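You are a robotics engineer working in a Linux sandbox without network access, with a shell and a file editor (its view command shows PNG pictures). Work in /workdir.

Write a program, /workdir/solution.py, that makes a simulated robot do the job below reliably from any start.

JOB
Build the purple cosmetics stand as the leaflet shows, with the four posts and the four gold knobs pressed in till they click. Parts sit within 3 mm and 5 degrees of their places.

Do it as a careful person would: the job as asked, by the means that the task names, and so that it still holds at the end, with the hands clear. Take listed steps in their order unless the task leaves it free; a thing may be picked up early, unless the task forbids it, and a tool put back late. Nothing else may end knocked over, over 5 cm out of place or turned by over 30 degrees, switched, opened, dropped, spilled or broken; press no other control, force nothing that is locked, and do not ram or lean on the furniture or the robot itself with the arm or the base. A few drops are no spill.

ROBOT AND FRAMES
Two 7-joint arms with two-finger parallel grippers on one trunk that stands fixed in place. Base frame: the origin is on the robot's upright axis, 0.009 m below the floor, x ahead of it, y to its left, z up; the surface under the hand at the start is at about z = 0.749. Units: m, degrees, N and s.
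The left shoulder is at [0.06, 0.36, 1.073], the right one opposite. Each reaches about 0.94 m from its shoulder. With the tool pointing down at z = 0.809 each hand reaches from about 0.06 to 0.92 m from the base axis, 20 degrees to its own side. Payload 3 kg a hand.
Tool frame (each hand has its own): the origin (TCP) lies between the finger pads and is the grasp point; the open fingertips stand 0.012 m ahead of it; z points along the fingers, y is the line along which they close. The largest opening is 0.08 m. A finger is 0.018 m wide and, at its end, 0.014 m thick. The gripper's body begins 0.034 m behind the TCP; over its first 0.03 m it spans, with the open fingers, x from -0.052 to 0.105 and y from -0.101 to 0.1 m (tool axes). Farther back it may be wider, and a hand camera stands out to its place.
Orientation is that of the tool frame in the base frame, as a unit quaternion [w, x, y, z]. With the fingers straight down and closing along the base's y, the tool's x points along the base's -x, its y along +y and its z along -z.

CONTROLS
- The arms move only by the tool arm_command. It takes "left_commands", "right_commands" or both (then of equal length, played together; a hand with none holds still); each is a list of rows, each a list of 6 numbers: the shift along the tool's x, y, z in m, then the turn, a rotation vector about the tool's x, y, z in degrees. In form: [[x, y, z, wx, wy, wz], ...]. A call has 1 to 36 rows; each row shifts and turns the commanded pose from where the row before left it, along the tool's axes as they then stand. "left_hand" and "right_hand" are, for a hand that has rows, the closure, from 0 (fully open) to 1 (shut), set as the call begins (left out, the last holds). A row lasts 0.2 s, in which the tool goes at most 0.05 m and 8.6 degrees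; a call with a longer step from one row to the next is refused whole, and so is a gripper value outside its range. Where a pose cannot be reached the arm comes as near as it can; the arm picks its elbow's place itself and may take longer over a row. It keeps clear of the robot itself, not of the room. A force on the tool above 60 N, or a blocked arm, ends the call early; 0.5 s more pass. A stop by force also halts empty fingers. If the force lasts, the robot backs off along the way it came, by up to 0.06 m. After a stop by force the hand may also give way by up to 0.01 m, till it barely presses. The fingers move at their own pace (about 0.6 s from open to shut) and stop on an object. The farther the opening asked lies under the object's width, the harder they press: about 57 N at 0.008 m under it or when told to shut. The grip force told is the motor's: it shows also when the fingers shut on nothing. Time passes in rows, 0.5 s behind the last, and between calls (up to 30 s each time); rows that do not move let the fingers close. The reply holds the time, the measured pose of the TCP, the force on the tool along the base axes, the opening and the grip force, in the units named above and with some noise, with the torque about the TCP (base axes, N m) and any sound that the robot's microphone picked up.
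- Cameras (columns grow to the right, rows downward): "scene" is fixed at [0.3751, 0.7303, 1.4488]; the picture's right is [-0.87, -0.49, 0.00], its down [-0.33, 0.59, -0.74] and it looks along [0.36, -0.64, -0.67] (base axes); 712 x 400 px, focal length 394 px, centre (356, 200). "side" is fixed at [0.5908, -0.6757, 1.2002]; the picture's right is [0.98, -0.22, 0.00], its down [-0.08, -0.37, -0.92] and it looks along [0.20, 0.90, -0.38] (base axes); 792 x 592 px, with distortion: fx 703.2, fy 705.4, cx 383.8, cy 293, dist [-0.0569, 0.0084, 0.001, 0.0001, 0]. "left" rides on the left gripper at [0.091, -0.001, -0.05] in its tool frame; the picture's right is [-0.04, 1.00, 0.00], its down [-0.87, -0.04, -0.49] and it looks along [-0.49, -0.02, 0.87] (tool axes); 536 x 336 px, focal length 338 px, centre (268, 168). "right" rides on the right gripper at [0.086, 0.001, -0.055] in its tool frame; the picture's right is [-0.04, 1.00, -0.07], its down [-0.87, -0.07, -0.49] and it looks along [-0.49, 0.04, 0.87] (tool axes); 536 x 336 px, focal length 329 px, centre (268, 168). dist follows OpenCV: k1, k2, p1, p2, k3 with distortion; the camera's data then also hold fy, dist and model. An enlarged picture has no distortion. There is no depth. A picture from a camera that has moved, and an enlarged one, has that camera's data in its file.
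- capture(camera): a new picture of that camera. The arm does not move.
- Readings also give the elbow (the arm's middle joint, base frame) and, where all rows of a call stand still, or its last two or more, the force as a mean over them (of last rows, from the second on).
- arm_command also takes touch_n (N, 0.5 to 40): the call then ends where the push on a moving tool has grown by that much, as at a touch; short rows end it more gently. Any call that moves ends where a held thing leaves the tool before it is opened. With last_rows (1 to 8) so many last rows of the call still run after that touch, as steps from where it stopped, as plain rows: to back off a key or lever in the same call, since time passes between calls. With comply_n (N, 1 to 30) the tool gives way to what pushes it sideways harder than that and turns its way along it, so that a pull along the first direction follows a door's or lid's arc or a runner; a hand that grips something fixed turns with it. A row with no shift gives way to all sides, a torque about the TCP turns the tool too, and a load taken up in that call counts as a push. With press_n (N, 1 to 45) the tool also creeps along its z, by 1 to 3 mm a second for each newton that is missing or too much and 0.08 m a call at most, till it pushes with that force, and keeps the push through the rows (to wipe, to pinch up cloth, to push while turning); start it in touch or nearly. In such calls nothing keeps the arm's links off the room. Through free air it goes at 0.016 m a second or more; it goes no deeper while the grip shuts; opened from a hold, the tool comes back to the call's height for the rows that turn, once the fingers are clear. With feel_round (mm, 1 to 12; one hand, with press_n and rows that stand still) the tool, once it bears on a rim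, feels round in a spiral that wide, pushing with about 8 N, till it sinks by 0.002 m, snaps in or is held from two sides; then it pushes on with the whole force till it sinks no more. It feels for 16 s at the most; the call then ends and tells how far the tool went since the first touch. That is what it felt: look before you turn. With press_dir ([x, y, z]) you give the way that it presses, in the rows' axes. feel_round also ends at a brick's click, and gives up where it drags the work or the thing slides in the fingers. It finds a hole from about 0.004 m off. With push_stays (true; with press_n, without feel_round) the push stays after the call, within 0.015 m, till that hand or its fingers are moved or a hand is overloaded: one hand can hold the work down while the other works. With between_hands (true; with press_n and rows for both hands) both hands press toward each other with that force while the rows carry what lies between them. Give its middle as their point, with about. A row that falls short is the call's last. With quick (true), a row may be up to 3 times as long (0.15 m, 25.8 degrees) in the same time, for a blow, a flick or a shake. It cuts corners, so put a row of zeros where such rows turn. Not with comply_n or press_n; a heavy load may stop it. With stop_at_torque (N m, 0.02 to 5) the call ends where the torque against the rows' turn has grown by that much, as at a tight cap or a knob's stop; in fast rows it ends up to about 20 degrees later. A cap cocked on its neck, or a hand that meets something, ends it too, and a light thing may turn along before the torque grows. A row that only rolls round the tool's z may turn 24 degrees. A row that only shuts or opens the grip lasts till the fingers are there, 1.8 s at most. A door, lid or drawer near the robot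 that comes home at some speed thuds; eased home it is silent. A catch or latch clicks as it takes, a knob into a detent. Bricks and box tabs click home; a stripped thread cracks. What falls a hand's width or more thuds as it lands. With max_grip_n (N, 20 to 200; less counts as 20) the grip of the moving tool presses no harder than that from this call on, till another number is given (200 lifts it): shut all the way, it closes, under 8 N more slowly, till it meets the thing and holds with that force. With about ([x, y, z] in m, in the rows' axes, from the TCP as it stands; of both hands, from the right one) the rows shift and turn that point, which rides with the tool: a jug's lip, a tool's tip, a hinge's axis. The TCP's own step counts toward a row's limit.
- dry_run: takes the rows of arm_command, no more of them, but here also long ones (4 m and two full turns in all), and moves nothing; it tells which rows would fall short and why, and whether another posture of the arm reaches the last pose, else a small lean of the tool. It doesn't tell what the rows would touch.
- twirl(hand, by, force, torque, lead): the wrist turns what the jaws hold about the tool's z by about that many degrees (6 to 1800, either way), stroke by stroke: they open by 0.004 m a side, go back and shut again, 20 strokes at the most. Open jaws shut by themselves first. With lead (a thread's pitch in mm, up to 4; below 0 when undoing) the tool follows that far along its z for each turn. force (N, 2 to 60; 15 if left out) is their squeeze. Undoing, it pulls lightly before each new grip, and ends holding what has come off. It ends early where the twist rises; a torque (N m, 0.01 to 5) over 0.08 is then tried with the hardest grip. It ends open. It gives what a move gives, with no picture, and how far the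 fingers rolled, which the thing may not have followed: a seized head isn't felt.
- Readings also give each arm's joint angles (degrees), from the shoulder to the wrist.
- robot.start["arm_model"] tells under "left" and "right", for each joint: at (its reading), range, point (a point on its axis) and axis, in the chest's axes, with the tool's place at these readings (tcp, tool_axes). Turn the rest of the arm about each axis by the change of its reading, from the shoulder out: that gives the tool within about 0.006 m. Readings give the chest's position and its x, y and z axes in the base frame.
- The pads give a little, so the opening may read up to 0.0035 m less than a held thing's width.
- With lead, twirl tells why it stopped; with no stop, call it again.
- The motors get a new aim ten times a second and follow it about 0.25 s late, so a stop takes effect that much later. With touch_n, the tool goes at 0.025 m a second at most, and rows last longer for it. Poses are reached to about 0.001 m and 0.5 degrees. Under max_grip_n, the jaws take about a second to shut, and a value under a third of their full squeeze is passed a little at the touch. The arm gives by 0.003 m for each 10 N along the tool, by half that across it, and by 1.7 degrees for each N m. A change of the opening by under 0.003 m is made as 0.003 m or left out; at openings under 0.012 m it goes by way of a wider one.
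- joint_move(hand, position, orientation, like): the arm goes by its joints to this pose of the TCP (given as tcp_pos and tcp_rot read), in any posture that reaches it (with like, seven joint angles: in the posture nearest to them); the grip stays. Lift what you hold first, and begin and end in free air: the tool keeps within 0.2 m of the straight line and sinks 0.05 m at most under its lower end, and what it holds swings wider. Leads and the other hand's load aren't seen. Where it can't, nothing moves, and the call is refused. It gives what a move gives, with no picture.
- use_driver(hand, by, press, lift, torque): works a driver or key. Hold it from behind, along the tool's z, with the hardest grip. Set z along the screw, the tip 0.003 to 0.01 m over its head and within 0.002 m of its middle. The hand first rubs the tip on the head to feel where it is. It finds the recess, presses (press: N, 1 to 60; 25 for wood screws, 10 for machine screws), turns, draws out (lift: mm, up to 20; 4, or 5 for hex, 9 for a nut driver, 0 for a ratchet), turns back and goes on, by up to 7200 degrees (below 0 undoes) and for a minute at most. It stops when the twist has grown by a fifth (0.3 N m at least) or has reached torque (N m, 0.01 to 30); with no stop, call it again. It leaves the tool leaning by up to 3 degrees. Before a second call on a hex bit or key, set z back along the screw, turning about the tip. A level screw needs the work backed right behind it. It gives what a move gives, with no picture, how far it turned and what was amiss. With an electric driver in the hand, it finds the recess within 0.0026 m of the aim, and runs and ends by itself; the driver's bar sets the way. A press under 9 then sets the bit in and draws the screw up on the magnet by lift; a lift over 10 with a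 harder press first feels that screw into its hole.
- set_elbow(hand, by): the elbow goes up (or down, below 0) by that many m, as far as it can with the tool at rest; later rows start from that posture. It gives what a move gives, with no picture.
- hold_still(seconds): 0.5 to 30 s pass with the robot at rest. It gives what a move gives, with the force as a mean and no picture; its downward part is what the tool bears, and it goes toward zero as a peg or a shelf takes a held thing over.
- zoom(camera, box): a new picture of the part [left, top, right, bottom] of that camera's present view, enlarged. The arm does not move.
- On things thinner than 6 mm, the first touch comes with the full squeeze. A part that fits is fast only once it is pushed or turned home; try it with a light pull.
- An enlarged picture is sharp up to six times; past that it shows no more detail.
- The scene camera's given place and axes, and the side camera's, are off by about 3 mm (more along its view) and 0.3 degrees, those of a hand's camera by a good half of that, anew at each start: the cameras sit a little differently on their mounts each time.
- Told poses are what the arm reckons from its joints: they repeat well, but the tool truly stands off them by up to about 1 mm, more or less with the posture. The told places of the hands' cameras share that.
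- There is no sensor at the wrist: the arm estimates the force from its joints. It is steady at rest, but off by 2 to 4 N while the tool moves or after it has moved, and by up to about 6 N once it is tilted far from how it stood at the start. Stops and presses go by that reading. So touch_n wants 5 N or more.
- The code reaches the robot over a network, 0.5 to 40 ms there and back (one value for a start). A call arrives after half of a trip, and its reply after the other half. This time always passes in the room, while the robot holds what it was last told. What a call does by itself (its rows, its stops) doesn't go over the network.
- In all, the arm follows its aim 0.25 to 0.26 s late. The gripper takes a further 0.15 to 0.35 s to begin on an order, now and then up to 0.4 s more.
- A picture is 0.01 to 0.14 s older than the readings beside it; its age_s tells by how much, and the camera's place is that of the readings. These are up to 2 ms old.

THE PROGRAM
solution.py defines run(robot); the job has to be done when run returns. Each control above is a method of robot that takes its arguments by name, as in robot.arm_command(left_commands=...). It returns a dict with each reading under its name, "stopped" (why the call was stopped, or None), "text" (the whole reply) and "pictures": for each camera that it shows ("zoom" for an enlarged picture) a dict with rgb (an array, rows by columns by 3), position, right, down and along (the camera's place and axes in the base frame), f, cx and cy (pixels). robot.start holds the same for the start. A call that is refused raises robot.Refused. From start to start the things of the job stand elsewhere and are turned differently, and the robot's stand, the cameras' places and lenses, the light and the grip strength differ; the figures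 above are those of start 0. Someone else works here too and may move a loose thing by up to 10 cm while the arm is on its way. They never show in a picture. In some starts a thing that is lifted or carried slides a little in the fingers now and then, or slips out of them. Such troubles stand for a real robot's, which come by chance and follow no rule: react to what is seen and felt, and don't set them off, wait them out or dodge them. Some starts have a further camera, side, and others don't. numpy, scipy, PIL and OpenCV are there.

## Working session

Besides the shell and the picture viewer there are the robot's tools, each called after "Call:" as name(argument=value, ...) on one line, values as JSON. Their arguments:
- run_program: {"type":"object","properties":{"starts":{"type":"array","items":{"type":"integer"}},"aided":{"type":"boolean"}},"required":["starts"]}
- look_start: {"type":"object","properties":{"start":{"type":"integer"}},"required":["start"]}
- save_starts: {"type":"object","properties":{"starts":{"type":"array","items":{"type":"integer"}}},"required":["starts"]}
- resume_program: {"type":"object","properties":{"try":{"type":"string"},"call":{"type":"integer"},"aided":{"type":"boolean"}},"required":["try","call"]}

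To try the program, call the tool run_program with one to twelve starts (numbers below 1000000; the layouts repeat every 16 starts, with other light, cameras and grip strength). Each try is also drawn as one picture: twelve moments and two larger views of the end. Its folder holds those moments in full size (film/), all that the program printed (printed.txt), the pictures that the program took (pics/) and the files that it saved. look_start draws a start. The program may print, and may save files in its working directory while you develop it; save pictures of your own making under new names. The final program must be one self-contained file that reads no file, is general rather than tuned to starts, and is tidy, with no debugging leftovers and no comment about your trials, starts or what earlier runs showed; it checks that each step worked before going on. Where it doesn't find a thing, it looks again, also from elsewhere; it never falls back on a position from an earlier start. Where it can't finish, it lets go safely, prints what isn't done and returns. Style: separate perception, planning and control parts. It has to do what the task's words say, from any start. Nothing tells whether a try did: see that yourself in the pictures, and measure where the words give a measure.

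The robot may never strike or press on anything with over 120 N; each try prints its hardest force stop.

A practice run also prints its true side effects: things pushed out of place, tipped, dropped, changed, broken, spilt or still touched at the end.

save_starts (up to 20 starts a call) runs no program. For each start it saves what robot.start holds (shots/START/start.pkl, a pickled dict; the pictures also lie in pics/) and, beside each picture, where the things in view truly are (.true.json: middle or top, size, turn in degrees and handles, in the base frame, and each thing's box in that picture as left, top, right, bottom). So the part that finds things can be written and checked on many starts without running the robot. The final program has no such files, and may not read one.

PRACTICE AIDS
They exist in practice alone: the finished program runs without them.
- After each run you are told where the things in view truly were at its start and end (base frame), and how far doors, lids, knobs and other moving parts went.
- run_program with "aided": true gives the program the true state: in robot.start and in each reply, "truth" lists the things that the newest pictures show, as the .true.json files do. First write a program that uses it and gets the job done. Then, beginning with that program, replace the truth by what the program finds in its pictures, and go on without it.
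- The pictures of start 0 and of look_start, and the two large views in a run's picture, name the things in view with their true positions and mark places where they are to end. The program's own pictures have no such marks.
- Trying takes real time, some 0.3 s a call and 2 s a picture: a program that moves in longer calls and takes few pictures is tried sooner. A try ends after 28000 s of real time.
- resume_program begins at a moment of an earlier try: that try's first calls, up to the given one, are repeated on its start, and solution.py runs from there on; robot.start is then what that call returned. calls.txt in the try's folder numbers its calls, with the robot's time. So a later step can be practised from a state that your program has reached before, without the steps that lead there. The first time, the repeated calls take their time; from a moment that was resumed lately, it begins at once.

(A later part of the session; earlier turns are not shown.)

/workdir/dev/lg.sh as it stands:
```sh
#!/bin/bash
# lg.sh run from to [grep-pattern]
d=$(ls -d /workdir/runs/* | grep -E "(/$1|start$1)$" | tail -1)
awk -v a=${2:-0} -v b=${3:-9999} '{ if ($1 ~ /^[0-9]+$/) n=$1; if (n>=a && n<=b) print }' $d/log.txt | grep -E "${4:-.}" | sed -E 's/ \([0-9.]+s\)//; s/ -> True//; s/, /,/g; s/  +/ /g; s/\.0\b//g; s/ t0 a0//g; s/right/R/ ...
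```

```bash
cd /workdir; W=200 dev/lg.sh 049_start6411 14 140 'travel L|track|fit_in|insert|stopped|snap|PRINT|fetch|w 0 ' | cut -c1-190 | head -44
```

```text
 22 696 #2 track top shelf@[706.3,-52,878.9] t0 a-84.4 -> Fit(q0.88 n[186,0] top shelf@[706.4,-47.9,878.8] t0 a-84.4)
 22 696 #3 fit_in_hand knob@[630.3,4,965.5] t0 a-2.8 P[627.8,-1.5,969.9] l60 y-114.5 -> Fit(q0.85 n[97,0] knob@[630,4.2,963.1] t0.2 a-132.7)
 35 708.3 #4 track top shelf@[706.4,-47.9,878.9] t0 a-84.4 -> Fit(q0.88 n[188,0] top shelf@[706.6,-47.5,878.8] t0 a-84.5)
 35 708.3 #5 fit_in_hand knob@[631.2,9.1,947.2] t0.5 a-103.1 P[629,3.3,954] l60.3 y-115 -> Fit(q0.85 n[97,0] knob@[631.4,9.6,947.3] t0.4 a-115.4)
 40 716 insert L P[642,30.9,912.5] l59.9 y-115 7
 55 739.9 #6 track top shelf@[706.6,-47.5,878.9] t0 a-84.5 -> Fit(q0.83 n[4,25,73] top shelf@[706.3,-49.6,878.9] t0 a-84.5)
 67 759 . arm_command L [0.6447,0.0348,0.9309] F [-6.75,4.24,28.65] w 0 47.6 {'heard': 'snap'}
 72 764.5 #8 track top shelf@[706.3,-49.6,878.9] t0 a-84.5 -> Fit(q0.79 n[89,104] top shelf@[706.1,-49.7,879.1] t0 a-84.4)
 72 764.5 fetch Transfer(c0.32 R knob@[706.7,-353.4,744] hold[0,0,16] pitch0 op37 grasp P[706.7,-353.4,748.4] l0 y75 goal [661,-145,894] seat 8)
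 75 770.2 #11 track knob@[706.7,-353.4,744] -> Fit(q0.83 n[239] knob@[707.1,-352.2,744] t0 a-105.7)
 90 803.3 #12 track top shelf@[706.1,-49.7,878.9] t0 a-84.4 -> Fit(q0.75 n[144,119,136] top shelf@[706.1,-51.9,879.1] t0 a-84.6)
 90 803.3 #13 fit_in_hand knob@[661.9,-145.2,948.6] t0.2 a-12.1 P[662,-145.6,952.9] l0.2 y65.8 -> Fit(q0.62 n[49,62,51] knob@[662.3,-145.7,947.5] t0.1 a-4.2)
 99 816.6 #14 track top shelf@[706.1,-51.9,878.9] t0 a-84.6 -> Fit(q0.78 n[139,110,135,170] top shelf@[706,-52,879.1] t0 a-84.5)
 99 816.6 #15 fit_in_hand knob@[661.6,-146.8,929.4] t0.3 a-151.4 P[661.1,-147,933.8] l0.3 y65.8 -> Fit(q0.67 n[56,50,79,57] knob@[661.5,-146.5,928.7] t0.6 a-166.7)
 99 816.6 insert R P[660.6,-147.6,911.2] l0.4 y65.8 8
 110 830.5 . arm_command R [0.661,-0.147,0.9114] F [-6.28,-5.03,32.81] w 0.0198 61.9 {'heard': 'snap'}
 116 838.5 #16 track top shelf@[706,-52,878.9] t0 a-84.5 -> Fit(q0.82 n[114,86] top shelf@[706.3,-52.1,879] t0 a-84.3)
 116 838.5 fetch Transfer(c1.04 R knob@[890.7,-268.8,757.5] hold[0,0,18] pitch30 op37 grasp P[890.7,-268.8,763.9] l30 y45 goal [751,43,894] seat 6)
 119 844.8 #19 track knob@[890.7,-268.8,757.5] -> Fit(q0.70 n[222] knob@[890.7,-268.5,757.5] t0 a-137.4)
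 127 858.8 PRINT Setback: the R hand did not get hold of the knob.
 138 889.5 #21 track board@[771.3,-57,739.2] t0 a-92.7 -> Fit(q0.77 n[297,286,189,186] board@[771.4,-57.3,739.2] t0 a-92.8)
```

```bash
cd /workdir; W=200 dev/lg.sh 049_start6411 120 150 'lower|arm_command|closely|PRINT' | cut -c1-190 | head -8; echo; W=200 dev/lg.sh 045_start6400 50 100 'fetch|lower|arm_command|closely|PRINT|track knob' | cut -c1-190 | head -12; echo;  W=200 dev/lg.sh 045_start6401 275 320 'fetch|lower|arm_command|closely|PRINT|track knob' | cut -c1-190 | head -9; for r in 6400 6401 6403; do echo; W=200 dev/lg.sh 045_start$r 0 999 ' fetch | drag |press_home' | sed 's/Transfer//; s/grasp P[^ ]* //' | cut -c1-130; done
```

```text
 124 853.4 lower R P[890.7,-268.5,763.9] l30 y45 -> -0.0004
 125 856.5 . arm_command R [0.89,-0.2686,0.7635] F [-2.38,-2.32,3.85] w 0 19.9 
 126 857.7 . arm_command R [0.89,-0.2686,0.7635] F [-2.4,-2.36,3.94] w 0 20.2 
 127 858.8 PRINT Setback: the R hand did not get hold of the knob.
 143 904.8 #24 fit_closely knob@[901.4,-226.2,757.5] board@[771.4,-57.3,739.2] t0 a-92.8 -> Fit(q0.78 n[218,227] knob@[901.1,-224.7,758] t0.5 a152.5)

 53 154.7 #12 fit_closely knob@[897.3,-188.4,760.4] board@[748.5,92.8,755.6] t0 a-83.2 -> Fit(q0.83 n[204,216] knob@[897.2,-188.9,761.3] t0.4 a-143.8)
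 53 154.7 fetch Transfer(c1.04 R knob@[604.7,98.1,773.8] hold[0,0,16] pitch0 op37 grasp P[604.7,98.1,778.3] l0 y82.5 goal [668,-124,762] seat None)
 57 196.4 #16 track knob@[604.7,98.1,773.8] -> Fit(q0.78 n[241] knob@[603.5,98.1,773.8] t0 a-39.4)
 62 204.4 lower R P[603.5,98.1,778.3] l0 y82.5 -> 0.0004
 63 206.3 . arm_command R [0.6042,0.0982,0.7788] F [-2.2,0.09,-0.4] w 0 3.4 
 64 207.4 . arm_command R [0.6042,0.0982,0.7788] F [-2.16,0.09,-0.43] w 0 2.8 
 65 208.5 PRINT Setback: the R hand did not get hold of the knob.
 79 253.3 #22 fit_closely knob@[672.8,41.8,773.8] board@[748.3,92.8,755.6] t0 a-83.2 -> Fit(q0.81 n[243,235] knob@[672.9,41.8,774] t0.1 a-126.2)
 79 253.3 fetch Transfer(c0.79 R knob@[661.7,-13.6,773.8] hold[0,0,16] pitch0 op37 grasp P[661.7,-13.6,778.3] l0 y37.5 goal [666,-114,762] seat None)
 84 289.8 #26 track knob@[661.7,-13.6,773.8] -> Fit(q0.84 n[228] knob@[662.5,-13.9,773.8] t0 a-123)
 86 295.5 lower R P[662.5,-13.9,778.3] l0 y37.5 -> 0.0003
 87 297.1 . arm_command R [0.663,-0.0139,0.7775] F [-1.03,-0.65,-1.03] w 0.0205 18.1 

 279 530.5 fetch Transfer(c7.96 R knob@[783.8,-286.2,763.7] t180 a132.1 hold[6,0,3] pitch150 op39 grasp P[782.8,-292.1,773] l30 y79.6 goal [698,-214,776] seat None)
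 282 565 #62 track knob@[783.8,-286.2,763.7] t180 a132.1 -> Fit(q0.78 n[251] knob@[783.6,-286.2,763.7] t180 a132.1)
 287 574.2 lower R P[782.6,-292.1,773] l30 y79.6 -> 0.0002
 288 577.1 . arm_command R [0.7828,-0.2922,0.7732] F [2.45,1.25,-1.15] w 0 47.5 
 289 578.3 . arm_command R [0.7828,-0.2922,0.7732] F [1.72,1.63,-1.97] w 0 48.5 
 290 579.6 PRINT Setback: the R hand did not get hold of the knob.
 308 631.7 #67 fit_closely knob@[715,-334.2,763.1] board@[756.5,33.6,757.9] t0 a-84.3 -> Fit(q0.81 n[267,253] knob@[714.1,-334.1,762.3] t89.5 a13.7)
 308 631.7 fetch Transfer(c1.75 R knob@[714.1,-334.1,762.3] t89.5 a13.7 hold[-6,0,16] pitch60 op39 grasp P[717.6,-333.3,768.3] l29.5 y13.7 goal [818,-65,923] seat 6)
 311 645.7 #69 track knob@[714.1,-334.1,762.3] t89.5 a13.7 -> Fit(q0.76 n[303] knob@[715,-333.7,762.3] t89.5 a13.7)

 53 154.7 fetch (c1.04 R knob@[604.7,98.1,773.8] hold[0,0,16] pitch0 op37 l0 y82.5 goal [668,-124,762] seat None)
 79 253.3 fetch (c0.79 R knob@[661.7,-13.6,773.8] hold[0,0,16] pitch0 op37 l0 y37.5 goal [666,-114,762] seat None)
 118 365 fetch (c1.18 R knob@[673,41.8,773.8] hold[0,0,16] pitch0 op37 l0 y15 goal [750,-240,749] seat None)
 161 468.3 fetch (c4.70 L bottom shelf@[747.3,86.5,777.6] t0 a97.8 hold[0,0,23] pitch0 op20 l0 y7.8 goal [667,87,762] seat None)
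 202 557 fetch (c0.09 R post@[784.7,-103.6,833.2] hold[0,0,120.1] pitch0 op27 l0 y60 goal [628,-9,778] seat 1)
 237 613.4 fetch (c0.10 R post@[767,-37,833.2] hold[0,0,120.1] pitch15 op27 l15 y67.5 goal [604,169,778] seat 0)
 274 674.3 fetch (c0.93 R post@[856.3,-89.7,833.2] hold[0,0,120.1] pitch30 op27 l30 y67.5 goal [734,5,778] seat 2)
 313 741.2 press_home 2
 332 772.3 fetch (c0.90 R post@[842.9,-49.9,833.2] hold[0,0,120.1] pitch30 op27 l30 y52.5 goal [712,182,778] seat 3)
 372 845.2 press_home 3
 388 864.9 fetch (c0.28 L top shelf@[662.2,363.1,776.4] t5.8 a146.2 hold[0,0,23] pitch8 op20 l12.5 y-124.6 goal [670,86,879] seat 
 424 934.3 fetch (c0.23 R knob@[665.1,-113.9,773.8] hold[0,0,16] pitch0 op37 l0 y52.5 goal [628,-9,910] seat 6)
 460 981.7 fetch (c0.19 R knob@[749.5,-239.1,760.4] hold[0,0,16] pitch0 op37 l0 y52.5 goal [606,168,910] seat 5)
 501 1043.1 press_home 5
 523 1082.2 press_home 5
 544 1104.9 fetch (c0.25 R knob@[773.6,-160.6,773.8] hold[0,0,16] pitch0 op37 l0 y82.5 goal [735,5,910] seat 7)
 585 1163.8 fetch (c2.83 R knob@[897.3,-188.9,760.4] hold[0,0,18] pitch30 op28 l30 y172.5 goal [716,183,910] seat 8)
 626 1240.2 press_home 8

 57 166.8 fetch (c0.00 R post@[790.7,-180.6,841.2] hold[0,0,127.5] pitch0 op27 l0 y60 goal [626,-44,782] seat 0)
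 98 238.3 fetch (c0.11 R post@[787.3,-109.3,841.2] hold[0,0,127.5] pitch0 op27 l0 y37.5 goal [638,71,782] seat 3)
 138 304.1 fetch (c0.19 R post@[830.4,-108.3,841.2] hold[0,0,127.5] pitch15 op27 l15 y22.5 goal [817,-64,782] seat 1)
 179 359.1 fetch (c0.72 R post@[861.6,-192.9,841.2] hold[0,0,127.5] pitch30 op27 l30 y60 goal [829,51,782] seat 2)
 221 433.6 press_home 2
 245 473.9 fetch (c0.05 L top shelf@[737.6,257.2,781.6] t0 a26.8 hold[0,0,23] pitch0 op20 l0 y-63.2 goal [728,3,891] seat 4)
 279 530.5 fetch (c7.96 R knob@[783.8,-286.2,763.7] t180 a132.1 hold[6,0,3] pitch150 op39 l30 y79.6 goal [698,-214,776] seat None)
 308 631.7 fetch (c1.75 R knob@[714.1,-334.1,762.3] t89.5 a13.7 hold[-6,0,16] pitch60 op39 l29.5 y13.7 goal [818,-65,923] seat 6)
 341 688.6 press_home 6
 362 725.3 fetch (c0.32 R knob@[624.8,-213.3,777.5] hold[0,0,16] pitch15 op39 l15 y135 goal [639,70,923] seat 8)
 396 786 fetch (c0.88 L knob@[603.3,112.4,777.5] hold[-3,0,16] pitch15 op39 l15 y-97.5 goal [626,-43,923] seat 5)
 441 862.2 drag Drag(R op0 P[910.9,-258.9,792.9] l30 y30 by [-65,-25,0])
 470 947.3 drag Drag(R op12 P[918.2,-249.4,782.5] l30 y35.7 by [-59,-43,0])
 494 1027 fetch (c5.88 R knob@[796.2,-321.2,762.2] t89.6 a-59.4 hold[3,0,13] pitch90 op39 l0.4 y120.6 goal [682,-204,776] seat Non
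 538 1148.4 fetch (c1.88 L knob@[670.9,-202.3,776.1] t89.9 a-180 hold[-6,0,18] pitch45 op39 l44.9 y-180 goal [831,49,923] seat 7)
 573 1220.9 press_home 7

 53 150.6 fetch (c0.93 L knob@[661.7,15.4,767.5] hold[0,0,16] pitch0 op39 l0 y-75 goal [640,-122,755] seat None)
 104 289.4 fetch (c1.19 R knob@[587.6,36.9,767.5] hold[0,0,16] pitch0 op39 l0 y90 goal [764,-256,741] seat None)
 150 410.7 fetch (c3.75 R bottom shelf@[625.3,166.8,771.6] t0 a22.7 hold[0,0,23] pitch0 op20 l0 y112.7 goal [655,97,755] seat None
 182 494.3 fetch (c0.00 R post@[723.8,-46,831.1] hold[0,0,127.3] pitch0 op27 l0 y67.5 goal [621,-9,772] seat 3)
 224 566.8 fetch (c0.00 R post@[757.2,-115.2,831.1] hold[0,0,127.3] pitch0 op27 l0 y67.5 goal [580,179,772] seat 2)
 263 631.8 fetch (c0.65 R post@[824.1,-90.3,831.1] hold[0,0,127.3] pitch30 op27 l30 y75 goal [733,16,772] seat 0)
 301 702.5 press_home 0
 324 740.5 fetch (c0.49 R post@[819.9,-59.6,831.1] hold[0,0,129.8] pitch30 op27 l30 y67.5 goal [691,203,772] seat 1)
 361 813.3 press_home 1
 380 836.4 fetch (c0.16 L top shelf@[722.2,375.5,771.6] t0 a2.8 hold[0,0,23] pitch0 op20 l0 y-87.2 goal [656,98,880] seat 4)
 414 893.1 fetch (c0.32 R knob@[640.4,-121.9,767.5] hold[0,0,16] pitch0 op39 l0 y45 goal [621,-7,913] seat 8)
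 450 948.8 fetch (c0.33 R knob@[689.7,-259.5,753.1] hold[0,0,16] pitch0 op39 l0 y52.5 goal [580,181,913] seat 7)
 481 1002.5 fetch (c0.30 R knob@[764.8,-255.8,753.1] hold[0,0,16] pitch0 op39 l0 y52.5 goal [732,17,913] seat 5)
 511 1044.7 fetch (c0.93 R knob@[845.1,-244.2,753.1] hold[0,0,18] pitch30 op39 l30 y135 goal [693,205,913] seat 6)
```

```bash
cd /workdir; pgrep -af dropsim; tail -n 30 /tmp/dpk.txt; wc -l src/*.py; ls; ls bak
```

```text
0 p ok 38s t90 gap1 board[-83, -82] r0.65 nudgeS/l0/40mm Lp*:6.8/l8 Rp:1.5/l45
0 k ok 17s t90 gap7 board[3, -134] r0.56 nudgeS/l0/120mm Lk:2.1/l45
1 p ok 3s t90 gap1 board[15, -142] r0.58 Rp:1.4/l60
1 k ok 51s t90 gap68 board[-141, 28] r0.68 Lk*:6.1/l23 Lk:1.6/l30
2 p ok 58s t90 gap38 board[118, -194] r0.53 Rp*:10.4/l30 Rp:1.4/l60
2 k ok 17s t90 gap73 board[-92, -177] r0.64 nudgeK/l8/70mm Lk:1.9/l30
3 p ok 54s t90 gap66 board[84, 109] r0.80 Rp*:8.4/l0 Rp:1.5/l60
3 k ok 21s t90 gap17 board[-95, 67] r0.84 nudgeS/l0/100mm nudgeS/l0/60mm Rk:3.2/l45
4 p ok 49s t90 gap41 board[234, -119] r0.59 Rp*:7.1/l15 Rp:1.7/l30
4 k ok 39s t90 gap156 board[290, -167] r0.54 Rk*:6.2/l23 Rk:1.7/l30
5 p ok 74s t90 gap35 board[-5, -189] r0.57 nudgeP/l23/73mm Rp*:8.5/l30 Lp:1.2/l45
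5 k ok 71s t90 gap267 board[352, -247] r0.43 Lk*:6.1/l15 Rk:1.7/l30
6 p ok 5s t90 gap1 board[47, 105] r0.80 nudgeS/l0/40mm Rp:2.3/l30
6 k ok 13s t90 gap1 board[108, 33] r0.71 nudgeS/l0/160mm Rk:1.8/l30
7 p ok 57s t90 gap11 board[-33, 64] r0.80 Lp*:10.4/l0 Lp:1.1/l45
7 k ok 89s t150 gap43 board[178, -176] r0.59 Rk*:13.2/l15 Rk*:5.5/l15 Rk:1.6/l30
8 p ok 57s t90 gap0 board[37, 39] r0.76 Lp*:8.4/l0 Lp:1.5/l60
8 k ok 1s t0 gap63 board[107, -228] r0.57 Lk:0.3/l15
9 p ok 41s t90 gap32 board[-121, -49] r0.74 Rp*:5.9/l8 Rp:1.4/l60
9 k ok 51s t90 gap0 board[72, 132] r0.83 nudgeS/l0/160mm Rk*:6.5/l15 Rk:1.7/l45
10 p ok 67s t90 gap1 board[53, 88] r0.80 nudgeS/l0/100mm Rp*:6.8/l15 Lp:1.4/l60
10 k ok 52s t90 gap219 board[287, 58] r0.73 nudgeK/l0/70mm Rk*:7.0/l0 Rk:2.4/l45
11 p ok 3s t90 gap106 board[-40, -297] r0.54 Lp:2.1/l45
11 k ok 14s t90 gap19 board[-72, -4] r0.77 nudgeS/l0/60mm Lk:2.5/l45
   349 src/a_geometry.py
   270 src/b_fit.py
   366 src/c_find.py
   209 src/d_motion.py
   460 src/e_plan.py
   201 src/f_control.py
   567 src/g_task.py
  2422 total
bak
dev
pics
runs
shots
solution.py
src
start0
src_ctx4
src_ctx5
src_ctx6
src_ctx7
src_ctx8
src_ctx8a
```

```bash
cd /workdir; pkill -f dropsim; cp -r src bak/src_ctx9; cat src/g_task.py
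```

```text
# ======================================================================================================
# Task: getting about and looking
# ======================================================================================================

CLOSE, WIDE = (0.3, 0.4, 0.52), (0.48, 0.6)       # distances to look from
SEEN = 0.4                                        # the least quality of a fit that counts


class Bench:
    """The two arms over the table, and what they have seen of it."""

    def __init__(self, robot):
        self.link = Link(robot)
        self.arms = [Arm(self.link, side) for side in ("left", "right")]
        self.scene = None
        self.in_doubt = True        # whether things may be elsewhere than the scene has them
        self.confirmed = []         # the loose parts that were seen closely, and not touched since

    def other(self, arm):
        return self.arms[arm is self.arms[0]]

    def nearest(self, body):
        return min(self.arms, key=lambda arm: norm(arm.kinematics.shoulder - body.centre))

    def terrain(self, arm):
        """What the arm has to stay over.

        Till the table is found it keeps about as high as it began; in doubt, over all parts if it can get that high.
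        """
        if not self.scene:
            return Terrain(min(origin(either.kinematics.tool)[2] for either in self.arms) - 0.044)
        known = terrain_of(self.scene)
        if self.in_doubt:
            wary = Terrain(np.maximum(known.height, top_of(self.scene.board) + TALLEST))
            if np.isfinite(rising_strain(arm.kinematics, arm.pose[None], arm.opening, arm.load, wary)[0]):
                return wary
        return known

    def travel(self, arm, goal, make_way=True):
        """Brings the tool as close over the goal as is safe to travel. Returns whether there was a way."""
        self.unwind(arm)
        ways = route(arm, goal, self.terrain(arm), self.other(arm).envelope)
        if ways is None:
            return make_way and self.park(self.other(arm)) and self.travel(arm, goal, make_way=False)
        stopped = arm.follow([arm.kinematics.way(arm.pose), ways[0]], ways)
        self.other(arm).check_load(stopped)
        if stopped:
            raise Setback(f"the {arm.side} arm was {stopped}")
        self.unwind(arm)
        arm.settle(tool_pose(ways[-1]), within=0.012)
        return True

    def unwind(self, arm):
        """The shoulder's joints wind up against each other over many moves; where there is room, this undoes it."""
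        kinematics, joints = arm.kinematics, np.radians(arm.reading("joint angles"))
        wanted = kinematics.solve(arm.pose[None])[0][0]
        if np.abs(joints - wanted)[:3].max() > 35 * DEG:
            sway = kinematics.forward(np.linspace(joints, wanted, 12))[0]
            if (lift_needed(kinematics, sway, arm.opening, arm.load, self.terrain(arm)).max() < 0.01
                    and gap_between(kinematics.envelope(sway), self.other(arm).envelope).min() > ARM_MARGIN):
                with suppress(Setback):
                    arm.take_posture(wanted)

    def reach(self, arm, goal):
        if not self.travel(arm, goal):
            raise Setback(f"there is no clear way for the {arm.side} arm")

    def rise(self, arm):
        lift, = lift_needed(arm.kinematics, arm.pose[None], arm.opening, arm.load, self.terrain(arm), 0.008)
        if lift > 0:
            arm.glide(shift(lift * Z) @ arm.pose, pace=0.012)

    def park(self, arm):
        parking = arm.kinematics.parking
        return arm.off(parking) < 0.02 or self.travel(arm, parking, make_way=False)

    def picture(self, arm, focus=None):
        other = self.other(arm)
        view = arm.picture(focus)
        return replace(view, screens=view.screens + [hand(other.pose, other.opening)])

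    def look(self, arm, aims, distances, subjects, earlier, focus=None):
        """A view of the subjects (see viewpoints) from the best place that the arm can get to."""
        other = self.other(arm)
        subjects = [(points, [hand(other.pose, other.opening), *hiding]) for points, hiding in subjects]
        for pose in viewpoints(arm, aims, distances, subjects, earlier, self.terrain(arm), other.envelope)[:6]:
            if arm.off(pose) < MM or self.travel(arm, pose, make_way=False):
                break
        return self.picture(arm, focus)

    def close_views(self, arms, subjects, views=()):
        """The views given, and an enlarged one of the subjects by each of the arms."""
        points, views = np.concatenate([points for points, _ in subjects]), list(views)
        middle = (points.min(0) + points.max(0)) / 2
        for arm in arms:
            views.append(self.look(arm, [middle], CLOSE, subjects, views, widened(points)))
        return views

    def crossed_views(self, arm, subjects):
        """A view of the subjects by this arm from where it is, and as many more as it takes to tell depth."""
        views, other = [self.picture(arm, widened(np.concatenate([points for points, _ in subjects])))], self.other(arm)
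        for viewer in (other, other if arm.load else arm, other):
            view = self.close_views([viewer], subjects, views)[-1]
            if all(norm(view.eye - earlier.eye) > 0.02 for earlier in views):
                views.append(view)
            if all(seen_in_depth(points, views, hiding) for points, hiding in subjects):
                break
        return views

    def wide_views(self, earlier):
        """One more view of the table by each arm, of what the earlier ones show least."""
        if self.scene:
            middle, hiding = self.scene.board.pose @ shift(0.02 * Z), self.scene.bodies()
        else:
            middle, hiding = shift([0.74, 0, TABLE_HEIGHTS.mean()]) @ turn(Z, -np.pi / 2), []
        area = apply(middle, grid(span(0.48, 0.04), span(0.21, 0.03), [0]))
        aims = apply(middle, grid(span(0.24, 0.12), [0], [0]))
        views = list(earlier)
        for arm in sorted(self.arms, key=lambda arm: origin(arm.pose)[2]):
            if not arm.load and arm.opening < FULL_OPENING - 0.005:
                arm.open_to(FULL_OPENING)
            view = self.look(arm, aims, WIDE, [(area, hiding)], views)
            views.append(replace(view, screens=view.screens + [a.load.moved(a.pose) for a in self.arms if a.load]))
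        return views

    def get_bearings(self):
        """Finds the shelves and the board, and on them the kit's size and how the cameras sit and tint."""
        views, shelves = self.wide_views([]), []
        while len(shelves) < 2:
            if len(views) >= 8:
                raise Setback("the two shelves are not to be seen")
            views = self.wide_views(views)
            shelves = find_shelves(views, [shelf_level(views)], 1.0, 2)
        bottom, top = name_shelves(shelves, views)
        for arm in self.arms:
            own = [view for view in views if view.source == arm.side]
            arm.cast = colour_cast(own, bottom.at(grid(span(0.15, 0.01), span(0.11, 0.01), [0])), shelves)
            for view in own:
                view.cast = arm.cast
        board = find_board(views, origin(bottom.pose)[2], bottom.scale, shelves)
        leaflet = board and find_leaflet(views, board, shelves)
        if not leaflet:
            raise Setback("the board with the leaflet behind it is not to be seen")
        self.scene = Scene(board, leaflet, bottom, [top])
        for arm in self.arms:
            self.park(self.other(arm))
            views += self.close_views([arm] * 4, [(thinned(bottom.skin, 60), [])])
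        fit = refine(bottom, views, freedom(scale=0.02), 0.008, [top], mount_doubt=MOUNT_DOUBT)
        board = find_board(fit.views[:-8], origin(fit.body.pose)[2], fit.body.scale, shelves)
        if not board or fit.quality < SEEN:
            self.scene = None
            raise Setback("the close views of the bottom shelf do not agree")
        for arm in self.arms:
            errors = fit.camera_errors[[view.source == arm.side for view in views]]
            arm.mount_error = arm.mount_error @ small_motion(errors.mean(0))
        self.scene = Scene(board, leaflet, levelled(fit.body, board), [top])

    def survey(self):
        """Finds all the parts anew; while some are missing it looks again from other places."""
        if not self.scene:
            self.get_bearings()
        held = [arm.load.shape for arm in self.arms if arm.load]
        views, dismissed, scene = self.wide_views([]), [], None
        while len(views) < 10 and (not scene or any(scene.lacks(shape, held) > 0 for shape in (POST, TOP, KNOB))):
            views = self.wide_views(views)
            scene = find_stand(views, self.scene, held)
            if scene:
                self.scene = scene
                self.find_loose_parts(views, held, dismissed)
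        if not scene:
            raise Setback("the bottom shelf is not to be seen")
        self.in_doubt, self.confirmed = False, [part for part in self.confirmed if part in scene.loose]

    def find_loose_parts(self, views, held, dismissed):
        """Adds the posts and knobs to the scene. Only standing posts are plain from afar."""
        scene = self.scene
        for shape, find in ((POST, standing_posts), (POST, fallen_posts), (KNOB, likely_knobs)):
            wanted = scene.lacks(shape, held)
            guesses = find(views, scene)[:wanted + 2] if wanted > 0 else []
            for guess in sorted(guesses, key=lambda guess: not same_part(guess, self.confirmed)):
                if scene.lacks(shape, held) > 0 and not same_part(guess, dismissed + scene.loose):
                    part = guess if find is standing_posts else same_part(guess, self.confirmed) or self.inspect(guess)
                    (scene.loose if part else dismissed).append(part or guess)

    def inspect(self, guess):
        """A post or knob as close views show it, or None if there is none."""
        others, views = self.scene.bodies(), []
        nearest = self.nearest(guess)
        for arms in ([nearest, nearest], [self.other(nearest), nearest]):
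            views = self.close_views(arms, [(thinned(guess.skin, 60), others)], views)
            fit = fit_closely(guess, views, self.scene.board, others)
            if not SEEN - 0.1 < fit.quality < SEEN + 0.22 and seen_in_depth(guess.skin, views, others):
                break
        if fit.quality < SEEN or not apart_from([fit], others) or not has_colour(fit.body, views, others):
            return None
        self.confirmed.append(squared(fit.body, self.scene.board))
        return self.confirmed[-1]

    def look_again(self, arm, part):
        """A loose part as this arm sees it from where it is, or from elsewhere if it is hidden from there."""
        others, views = self.scene.bodies(part), [self.picture(arm, widened(part.skin))]
        if views[0].shows(part.skin, others).mean() < 0.4:
            views = self.close_views([self.other(arm), arm], [(thinned(part.skin, 60), others)])
        fit = track(part, views, others, freedom(height=1e-6, tilt=1e-6, yaw=4 * DEG))
        if fit.quality < SEEN or norm(fit.body.centre - part.centre) > 0.008:
            raise Setback(f"the {part.shape.name} is not where it was")
        return fit.body

    def view_seat(self, arm, seat, part):
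        """Looks at a part at or over a seat, and fits the stand anew unless the hand hides it.

        Returns the views, set right by the stand, the seat's part as it is to end in them, and the bodies around.
        """
        scene = self.scene
        base = scene.seat(TOP_SEAT) if seat > TOP_SEAT else scene.bottom
        around = scene.bodies(TOP_SEAT if seat > TOP_SEAT else base, seat)
        rims = base.skin[norm((base.skin - origin(scene.seat(seat).pose))[:, :2]) < (0.02 if part.shape.round else 1)]
        subjects = (thinned(part.skin, 60), [base, *around]), (thinned(rims, 60), [part, *around])
        views = self.crossed_views(arm, subjects)
        if sum(len(outline(base, view, [part, *around]).local) for view in views) < 100:
            return views, scene.seat(seat), [base, *around]
        fit = track(base, views, [part, *around], freedom(height=0.5 * MM, tilt=1e-6, yaw=3 * DEG))
        if fit.quality < SEEN:
            raise Setback("the stand is not where it was")
        motion = fit.body.pose @ inverse(base.pose)
        seen = fit.views, scene.seat(seat).moved(motion), [fit.body, *around]
        scene.bottom = levelled(scene.bottom.moved(motion), scene.board)
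        return seen


# ======================================================================================================
# Task: the leaflet's steps
# ======================================================================================================

PRESS_N = 50
ENTRY = {POST: 0.016, TOP: 0.042, KNOB: 0.01}       # how far over its place a part begins to go on
HOVER = 0.013                                       # how far over that it is lined up
PROUD = 0.75 * MM                                   # a knob that stands higher than this may not be fast
CLICKS = len(SEATS) - 1                             # all but the top shelf click
PATIENCE = 40                                       # steps to get one more part home; a failed one counts thrice


class Builder(Bench):
    """Takes the leaflet's steps one by one; after a setback it looks at everything anew and goes on from there."""

    def __init__(self, robot):
        super().__init__(robot)
        self.transfer = None        # that of the part in hand
        self.aim = None             # the arm and the tool pose that the present step works with
        self.site = None            # where the bottom shelf is to go
        self.site_ready = False
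        self.clicked = set()
        self.silent_presses = Counter()

    def approach(self, arm, part, pose):
        """Takes a last look at a part from close by. Returns the tool pose, set right for where the part is."""
        if not self.travel(arm, pose @ shift(-(0.06 if part.shape.round else 0.15) * Z)):
            self.reach(arm, pose)
        return motion_between(part, self.look_again(arm, part).pose) @ pose

    def descend(self, arm, pose):
        self.reach(arm, pose)
        if arm.lower(pose) > 0.003:
            raise Setback(f"the {arm.side} hand met something on its way down")

    def fetch(self, transfer):
        arm, part, scene = transfer.arm, transfer.part, self.scene
        self.confirmed = [body for body in self.confirmed if body is not part]
        self.aim = arm, transfer.grasp
        arm.open_to(transfer.hold.opening)
        self.descend(arm, self.approach(arm, part, transfer.grasp))
        arm.grip()
        if not -0.004 < arm.opening - transfer.hold.width < 0.0025 or arm.opening < 1.5 * MM:
            arm.open_to(transfer.hold.opening)
            raise Setback(f"the {arm.side} hand did not get hold of the {part.shape.name}")
        arm.load, self.transfer = part.moved(inverse(transfer.grasp)), transfer
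        if part is scene.bottom:
            scene.bottom = None
        else:
            scene.loose.remove(part)
        self.rise(arm)

    def release(self, arm):
        arm.open_to(self.transfer.hold.opening)
        self.rise(arm)

    def deliver(self, arm):
        """Brings the held part to its goal; if that can't be done as it is held now, to a place to rest."""
        planned = self.transfer.goal
        goal = self.carry(arm, [planned] if planned.seat is None else seat_goals(self.scene))
        pose = self.line_up(arm, goal) if goal else None
        if pose is None:
            self.shun_aim()
            self.put_aside(arm)
        elif goal.seat is None:
            self.set_down(arm, pose)
        else:
            self.insert(arm, pose, goal.seat)

    def carry(self, arm, goals):
        """Brings the held part over the best of the goals. Returns that one, or None if it can get to none."""
        if not goals:
            return None
        cost, pose, goal = best_placing(arm, arm.load, self.transfer.hold, goals, terrain_of(self.scene))
        self.aim = arm, pose
        return goal if np.isfinite(cost) and self.travel(arm, pose) else None

    def put_aside(self, arm):
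        """Sets the held part down at a free place, or just over it if the fingers stand out under it.

        If it can't be seen how the part is held, this goes by touch alone.
        """
        goals = resting_goals([arm], self.scene, arm.load.moved(arm.pose))
        goal = self.carry(arm, goals) or self.carry(arm, [Goal(shift(0.008 * Z) @ low.pose, low.cost) for low in goals])
        if not goal:
            raise Setback(f"there is nowhere to put the {arm.load.shape.name}")
        pose = self.line_up(arm, goal)
        if pose is None:
            self.set_down(arm, motion_between(arm.load.moved(arm.pose), goal.pose) @ arm.pose, leeway=0.05)
        else:
            self.set_down(arm, pose)

    def sight_load(self, arm, goal):
        """Sees how the part lies in the fingers and where its goal is.

        Returns the tool's pose with the part there, or None if the part can't be made out.
        """
        part = arm.load.moved(arm.pose)
        if goal.seat is None:
            target, around = goal, self.scene.bodies()
            views = self.crossed_views(arm, [(thinned(part.skin, 60), around)])
        else:
            views, target, around = self.view_seat(arm, goal.seat, part)
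        fit = fit_in_hand(part, arm.pose, views, around, POSTURE_DOUBT * (1.5 if goal.seat is None else 0.25))
        if fit.quality < SEEN:
            return None
        arm.load = part.moved(inverse(arm.pose) @ motion_between(part, fit.body.pose))
        return motion_between(fit.body, target.pose) @ arm.pose

    def line_up(self, arm, goal):
        """Steers the held part by sight to just over its goal.

        Returns the tool's pose with the part there, or None if it has slid so that it takes a new plan.
        """
        height = HOVER + (0 if goal.seat is None else ENTRY[arm.load.shape])
        for _ in range(5):
            over = arm.pose
            stepped_back = goal.seat is not None and hides_seat(arm) and self.travel(arm, over @ shift(-0.035 * Z))
            pose = self.sight_load(arm, goal)
            if pose is None:
                return None
            if stepped_back:
                self.descend(arm, over)
            hover = shift(height * Z) @ pose
            if arm.off(hover) < 0.006:
                return pose
            if arm.off(shift(arm.height_over(pose) * Z) @ pose) > 0.01:
                if np.isinf(pose_costs(arm.kinematics, pose[None], arm.opening, self.terrain(arm), arm.load)[0]):
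                    return None
                self.reach(arm, pose)
            if arm.lower(hover) > 0.004:
                raise Setback(f"something is in the way of the {arm.load.shape.name}")
        raise Setback(f"the {arm.load.shape.name} does not stay over its place")

    def set_down(self, arm, pose, leeway=0.006):
        if arm.lower(shift(-0.001 * Z) @ pose) > leeway:
            raise Setback(f"something is in the way of the {arm.load.shape.name}")
        part = arm.load.moved(pose)
        if part.shape is BOTTOM:
            self.scene.bottom = part
        else:
            self.scene.loose.append(part)
        self.release(arm)
        self.in_doubt = True

    def insert(self, arm, home, seat):
        """Puts the held part, which is lined up over its seat, on it and presses it home."""
        shape = arm.load.shape
        unloaded, clicks = arm.force(), self.link.clicks
        on_rim = 0.7 * ENTRY[shape]
        if all(arm.lower(home) > on_rim for _ in range(2)):
            arm.feel_for_hole()
            astray = norm(origin(arm.pose - home)[:2]) > 0.003
            if (astray or arm.height_over(home) > on_rim) and self.link.clicks == clicks:
                raise Setback(f"the {shape.name} does not go onto its seat")
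        if shape is TOP:
            arm.press(unloaded, 25 if arm.height_over(home) > 0.002 else 4, origin(home)[2] - 0.006)
        elif self.link.clicks == clicks:
            arm.press(unloaded, PRESS_N if lean_of(home) < 20 * DEG else 12, origin(home)[2] - 0.002)
        self.scene.seated.add(seat)
        if self.link.clicks > clicks:
            self.clicked.add(seat)
        self.release(arm)
        self.check_seat(arm, seat)

    def check_seat(self, arm, seat):
        views, expected, around = self.view_seat(arm, seat, self.scene.seat(seat))
        fit = refine(expected, views, freedom(tilt=2 * DEG, yaw=2 * DEG), 0.004, around)
        if fit.quality < SEEN or norm(fit.body.centre - expected.centre) > 0.0025:
            raise Setback(f"the {expected.shape.name} does not look seated")
        if seat in KNOB_SEATS and (fit.body.centre - expected.centre)[2] > PROUD:
            self.clicked.discard(seat)

    def press_home(self, seat):
        """Presses a part that is on its seat, but has not clicked, with the fingertips."""
        plan = plan_press(self.arms, self.scene, seat)
        if not plan:
            raise Setback(f"no hand reaches the {SEATS[seat][0].name} on its seat")
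        arm, pose = self.aim = plan
        arm.open_to(SHUT)
        self.reach(arm, shift(0.03 * Z) @ pose)
        unloaded, clicks = arm.force(), self.link.clicks
        arm.lower(pose)
        if self.link.clicks == clicks:
            arm.press(unloaded, PRESS_N + 5 * self.silent_presses[seat], origin(pose)[2] - 0.005)
        if self.link.clicks > clicks:
            self.clicked.add(seat)
        elif abs(arm.height_over(pose)) < 0.0035:
            self.silent_presses[seat] += 1
        self.rise(arm)
        self.check_seat(arm, seat)

    def prepare_site(self):
        """Step 1: the bottom shelf lies flat on the board, in reach, with room to take the knobs around it."""
        scene, transfer = self.scene, None
        if self.site is None or norm(origin(self.site - scene.bottom.pose)) > 0.008:
            sites = building_sites(self.arms, scene)
            if sites and not np.allclose(sites[0].pose, scene.bottom.pose, atol=1e-3):
                transfer = plan_transfer(self.arms, scene, scene.bottom, sites[:12] + sites[12::20])
            self.site = transfer.goal.pose if transfer else scene.bottom.pose
        transfer = plan_clearing(self.arms, scene, self.site) or transfer
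        if transfer:
            self.fetch(transfer)
        else:
            self.site_ready = True

    def fetch_next(self):
        """Takes a loose part of the present step: fallen ones first, while there is a choice of seats."""
        scene, goals = self.scene, seat_goals(self.scene)
        shape = SEATS[goals[0].seat][0]
        parts = sorted((body for body in scene.loose if body.shape is shape),
                       key=lambda body: norm(self.nearest(body).kinematics.shoulder - body.centre))
        if not parts:
            raise Setback(f"a {shape.name} is not to be found")
        for plan, part in sorted(product((plan_transfer, plan_relay), parts), key=lambda way: way[1].tilt < 30 * DEG):
            transfer = plan(self.arms, scene, part, goals)
            if transfer:
                return self.fetch(transfer)
        for part in parts if shape.round else ():
            drag = plan_drag(self.arms, scene, part)
            if drag:
                return self.drag(drag)
        raise Setback(f"no hand can take a {shape.name} as it lies")

    def drag(self, drag):
        """Slides a thing along, so that a part which can't be taken comes free."""
        arm, self.confirmed = drag.arm, []
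        self.aim = arm, drag.start
        arm.open_to(drag.opening)
        start = self.approach(arm, drag.part, drag.start) if drag.part else drag.start
        self.park(self.other(arm))
        self.descend(arm, start)
        if drag.opening == SHUT:
            arm.lower(shift(-0.004 * Z) @ start)
            arm.glide(shift(-0.7 * MM * Z) @ arm.pose)
        elif drag.opening > FORK:
            arm.grip()
        arm.glide(shift(drag.move) @ arm.pose, pace=0.003, touch_n=TOUCH_N)
        if drag.opening == FORK:
            arm.glide(shift(-0.005 * unit(drag.move)) @ arm.pose)
        elif drag.opening > FORK:
            arm.open_to(drag.opening)
        self.in_doubt = True

    def step(self):
        """Does the next thing that is needed."""
        holder = next((arm for arm in self.arms if arm.load), None)
        if self.in_doubt:
            for arm in self.arms:
                self.rise(arm)
            self.survey()
        elif holder:
            self.deliver(holder)
        elif not self.site_ready:
            self.prepare_site()
        elif self.scene.seated - self.scene.home:
            self.press_home(min(self.scene.seated - self.scene.home))
        else:
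            self.fetch_next()
        self.take_stock()

    def take_stock(self):
        """A part is home once it has clicked, or has twice borne the full force without going any deeper.

        If clicks are missing in the end, each knob is pressed once more, and with it its post.
        """
        scene, presses = self.scene, self.silent_presses
        self.clicked &= scene.seated
        scene.home = {seat for seat in scene.seated if seat in self.clicked or seat == TOP_SEAT or presses[seat] >= 2}
        if len(scene.home) == len(SEATS) and self.link.clicks < CLICKS:
            scene.home -= {seat for seat in KNOB_SEATS if not presses[seat]}

    def undone(self):
        return [shape.name for n, (shape, _) in enumerate(SEATS) if not self.scene or n not in self.scene.home]

    def let_go(self, arm):
        """As a last resort, lowers what the hand still holds till it touches, and opens."""
        if arm.load:
            arm.lower(shift((origin(self.scene.board.pose) - origin(arm.pose)) * Z) @ arm.pose)
            self.release(arm)

    def withdraw(self):
        """Parks both arms; one may have to wait for the other."""
        for action, arm in product((self.rise, self.park, self.park), self.arms):
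            self.attempt(action, arm)

    def stand_clear(self):
        """Leaves the hands empty and away from the work."""
        for arm in self.arms:
            if arm.load:
                self.attempt(self.put_aside, arm)
                self.attempt(self.let_go, arm)
        self.withdraw()

    def shun_aim(self):
        if self.aim:
            arm, pose = self.aim
            arm.kinematics.shunned.append(pose)

    def attempt(self, action, *arguments):
        """Returns whether the action went as planned. Pictures that leave nothing to compute with are a setback too."""
        self.aim = None
        try:
            action(*arguments)
        except (Setback, ValueError) as setback:
            print(f"Setback: {setback}.")
            self.in_doubt = True
            self.shun_aim()
            return False
        return True

    def report(self):
        missing = ", ".join(f"{count} x {name}" for name, count in Counter(self.undone()).items())
        if missing:
            return f"Not done; still to be put on and pressed home: {missing}."
        if self.link.clicks < CLICKS:
            return f"All parts are on and were pressed hard, but only {self.link.clicks} of {CLICKS} clicked."
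        return "The stand is built."

    def build(self):
        steps = Counter()
        try:
            while (left := len(self.undone())) and steps[left] < (PATIENCE if self.scene else PATIENCE / 4):
                was_in_doubt = self.in_doubt
                worked = self.attempt(self.step)
                steps[left] += 1 if worked else 3
                if was_in_doubt and not worked:
                    self.withdraw()
        finally:
            self.stand_clear()
            print(self.report())


def run(robot):
    Builder(robot).build()
```

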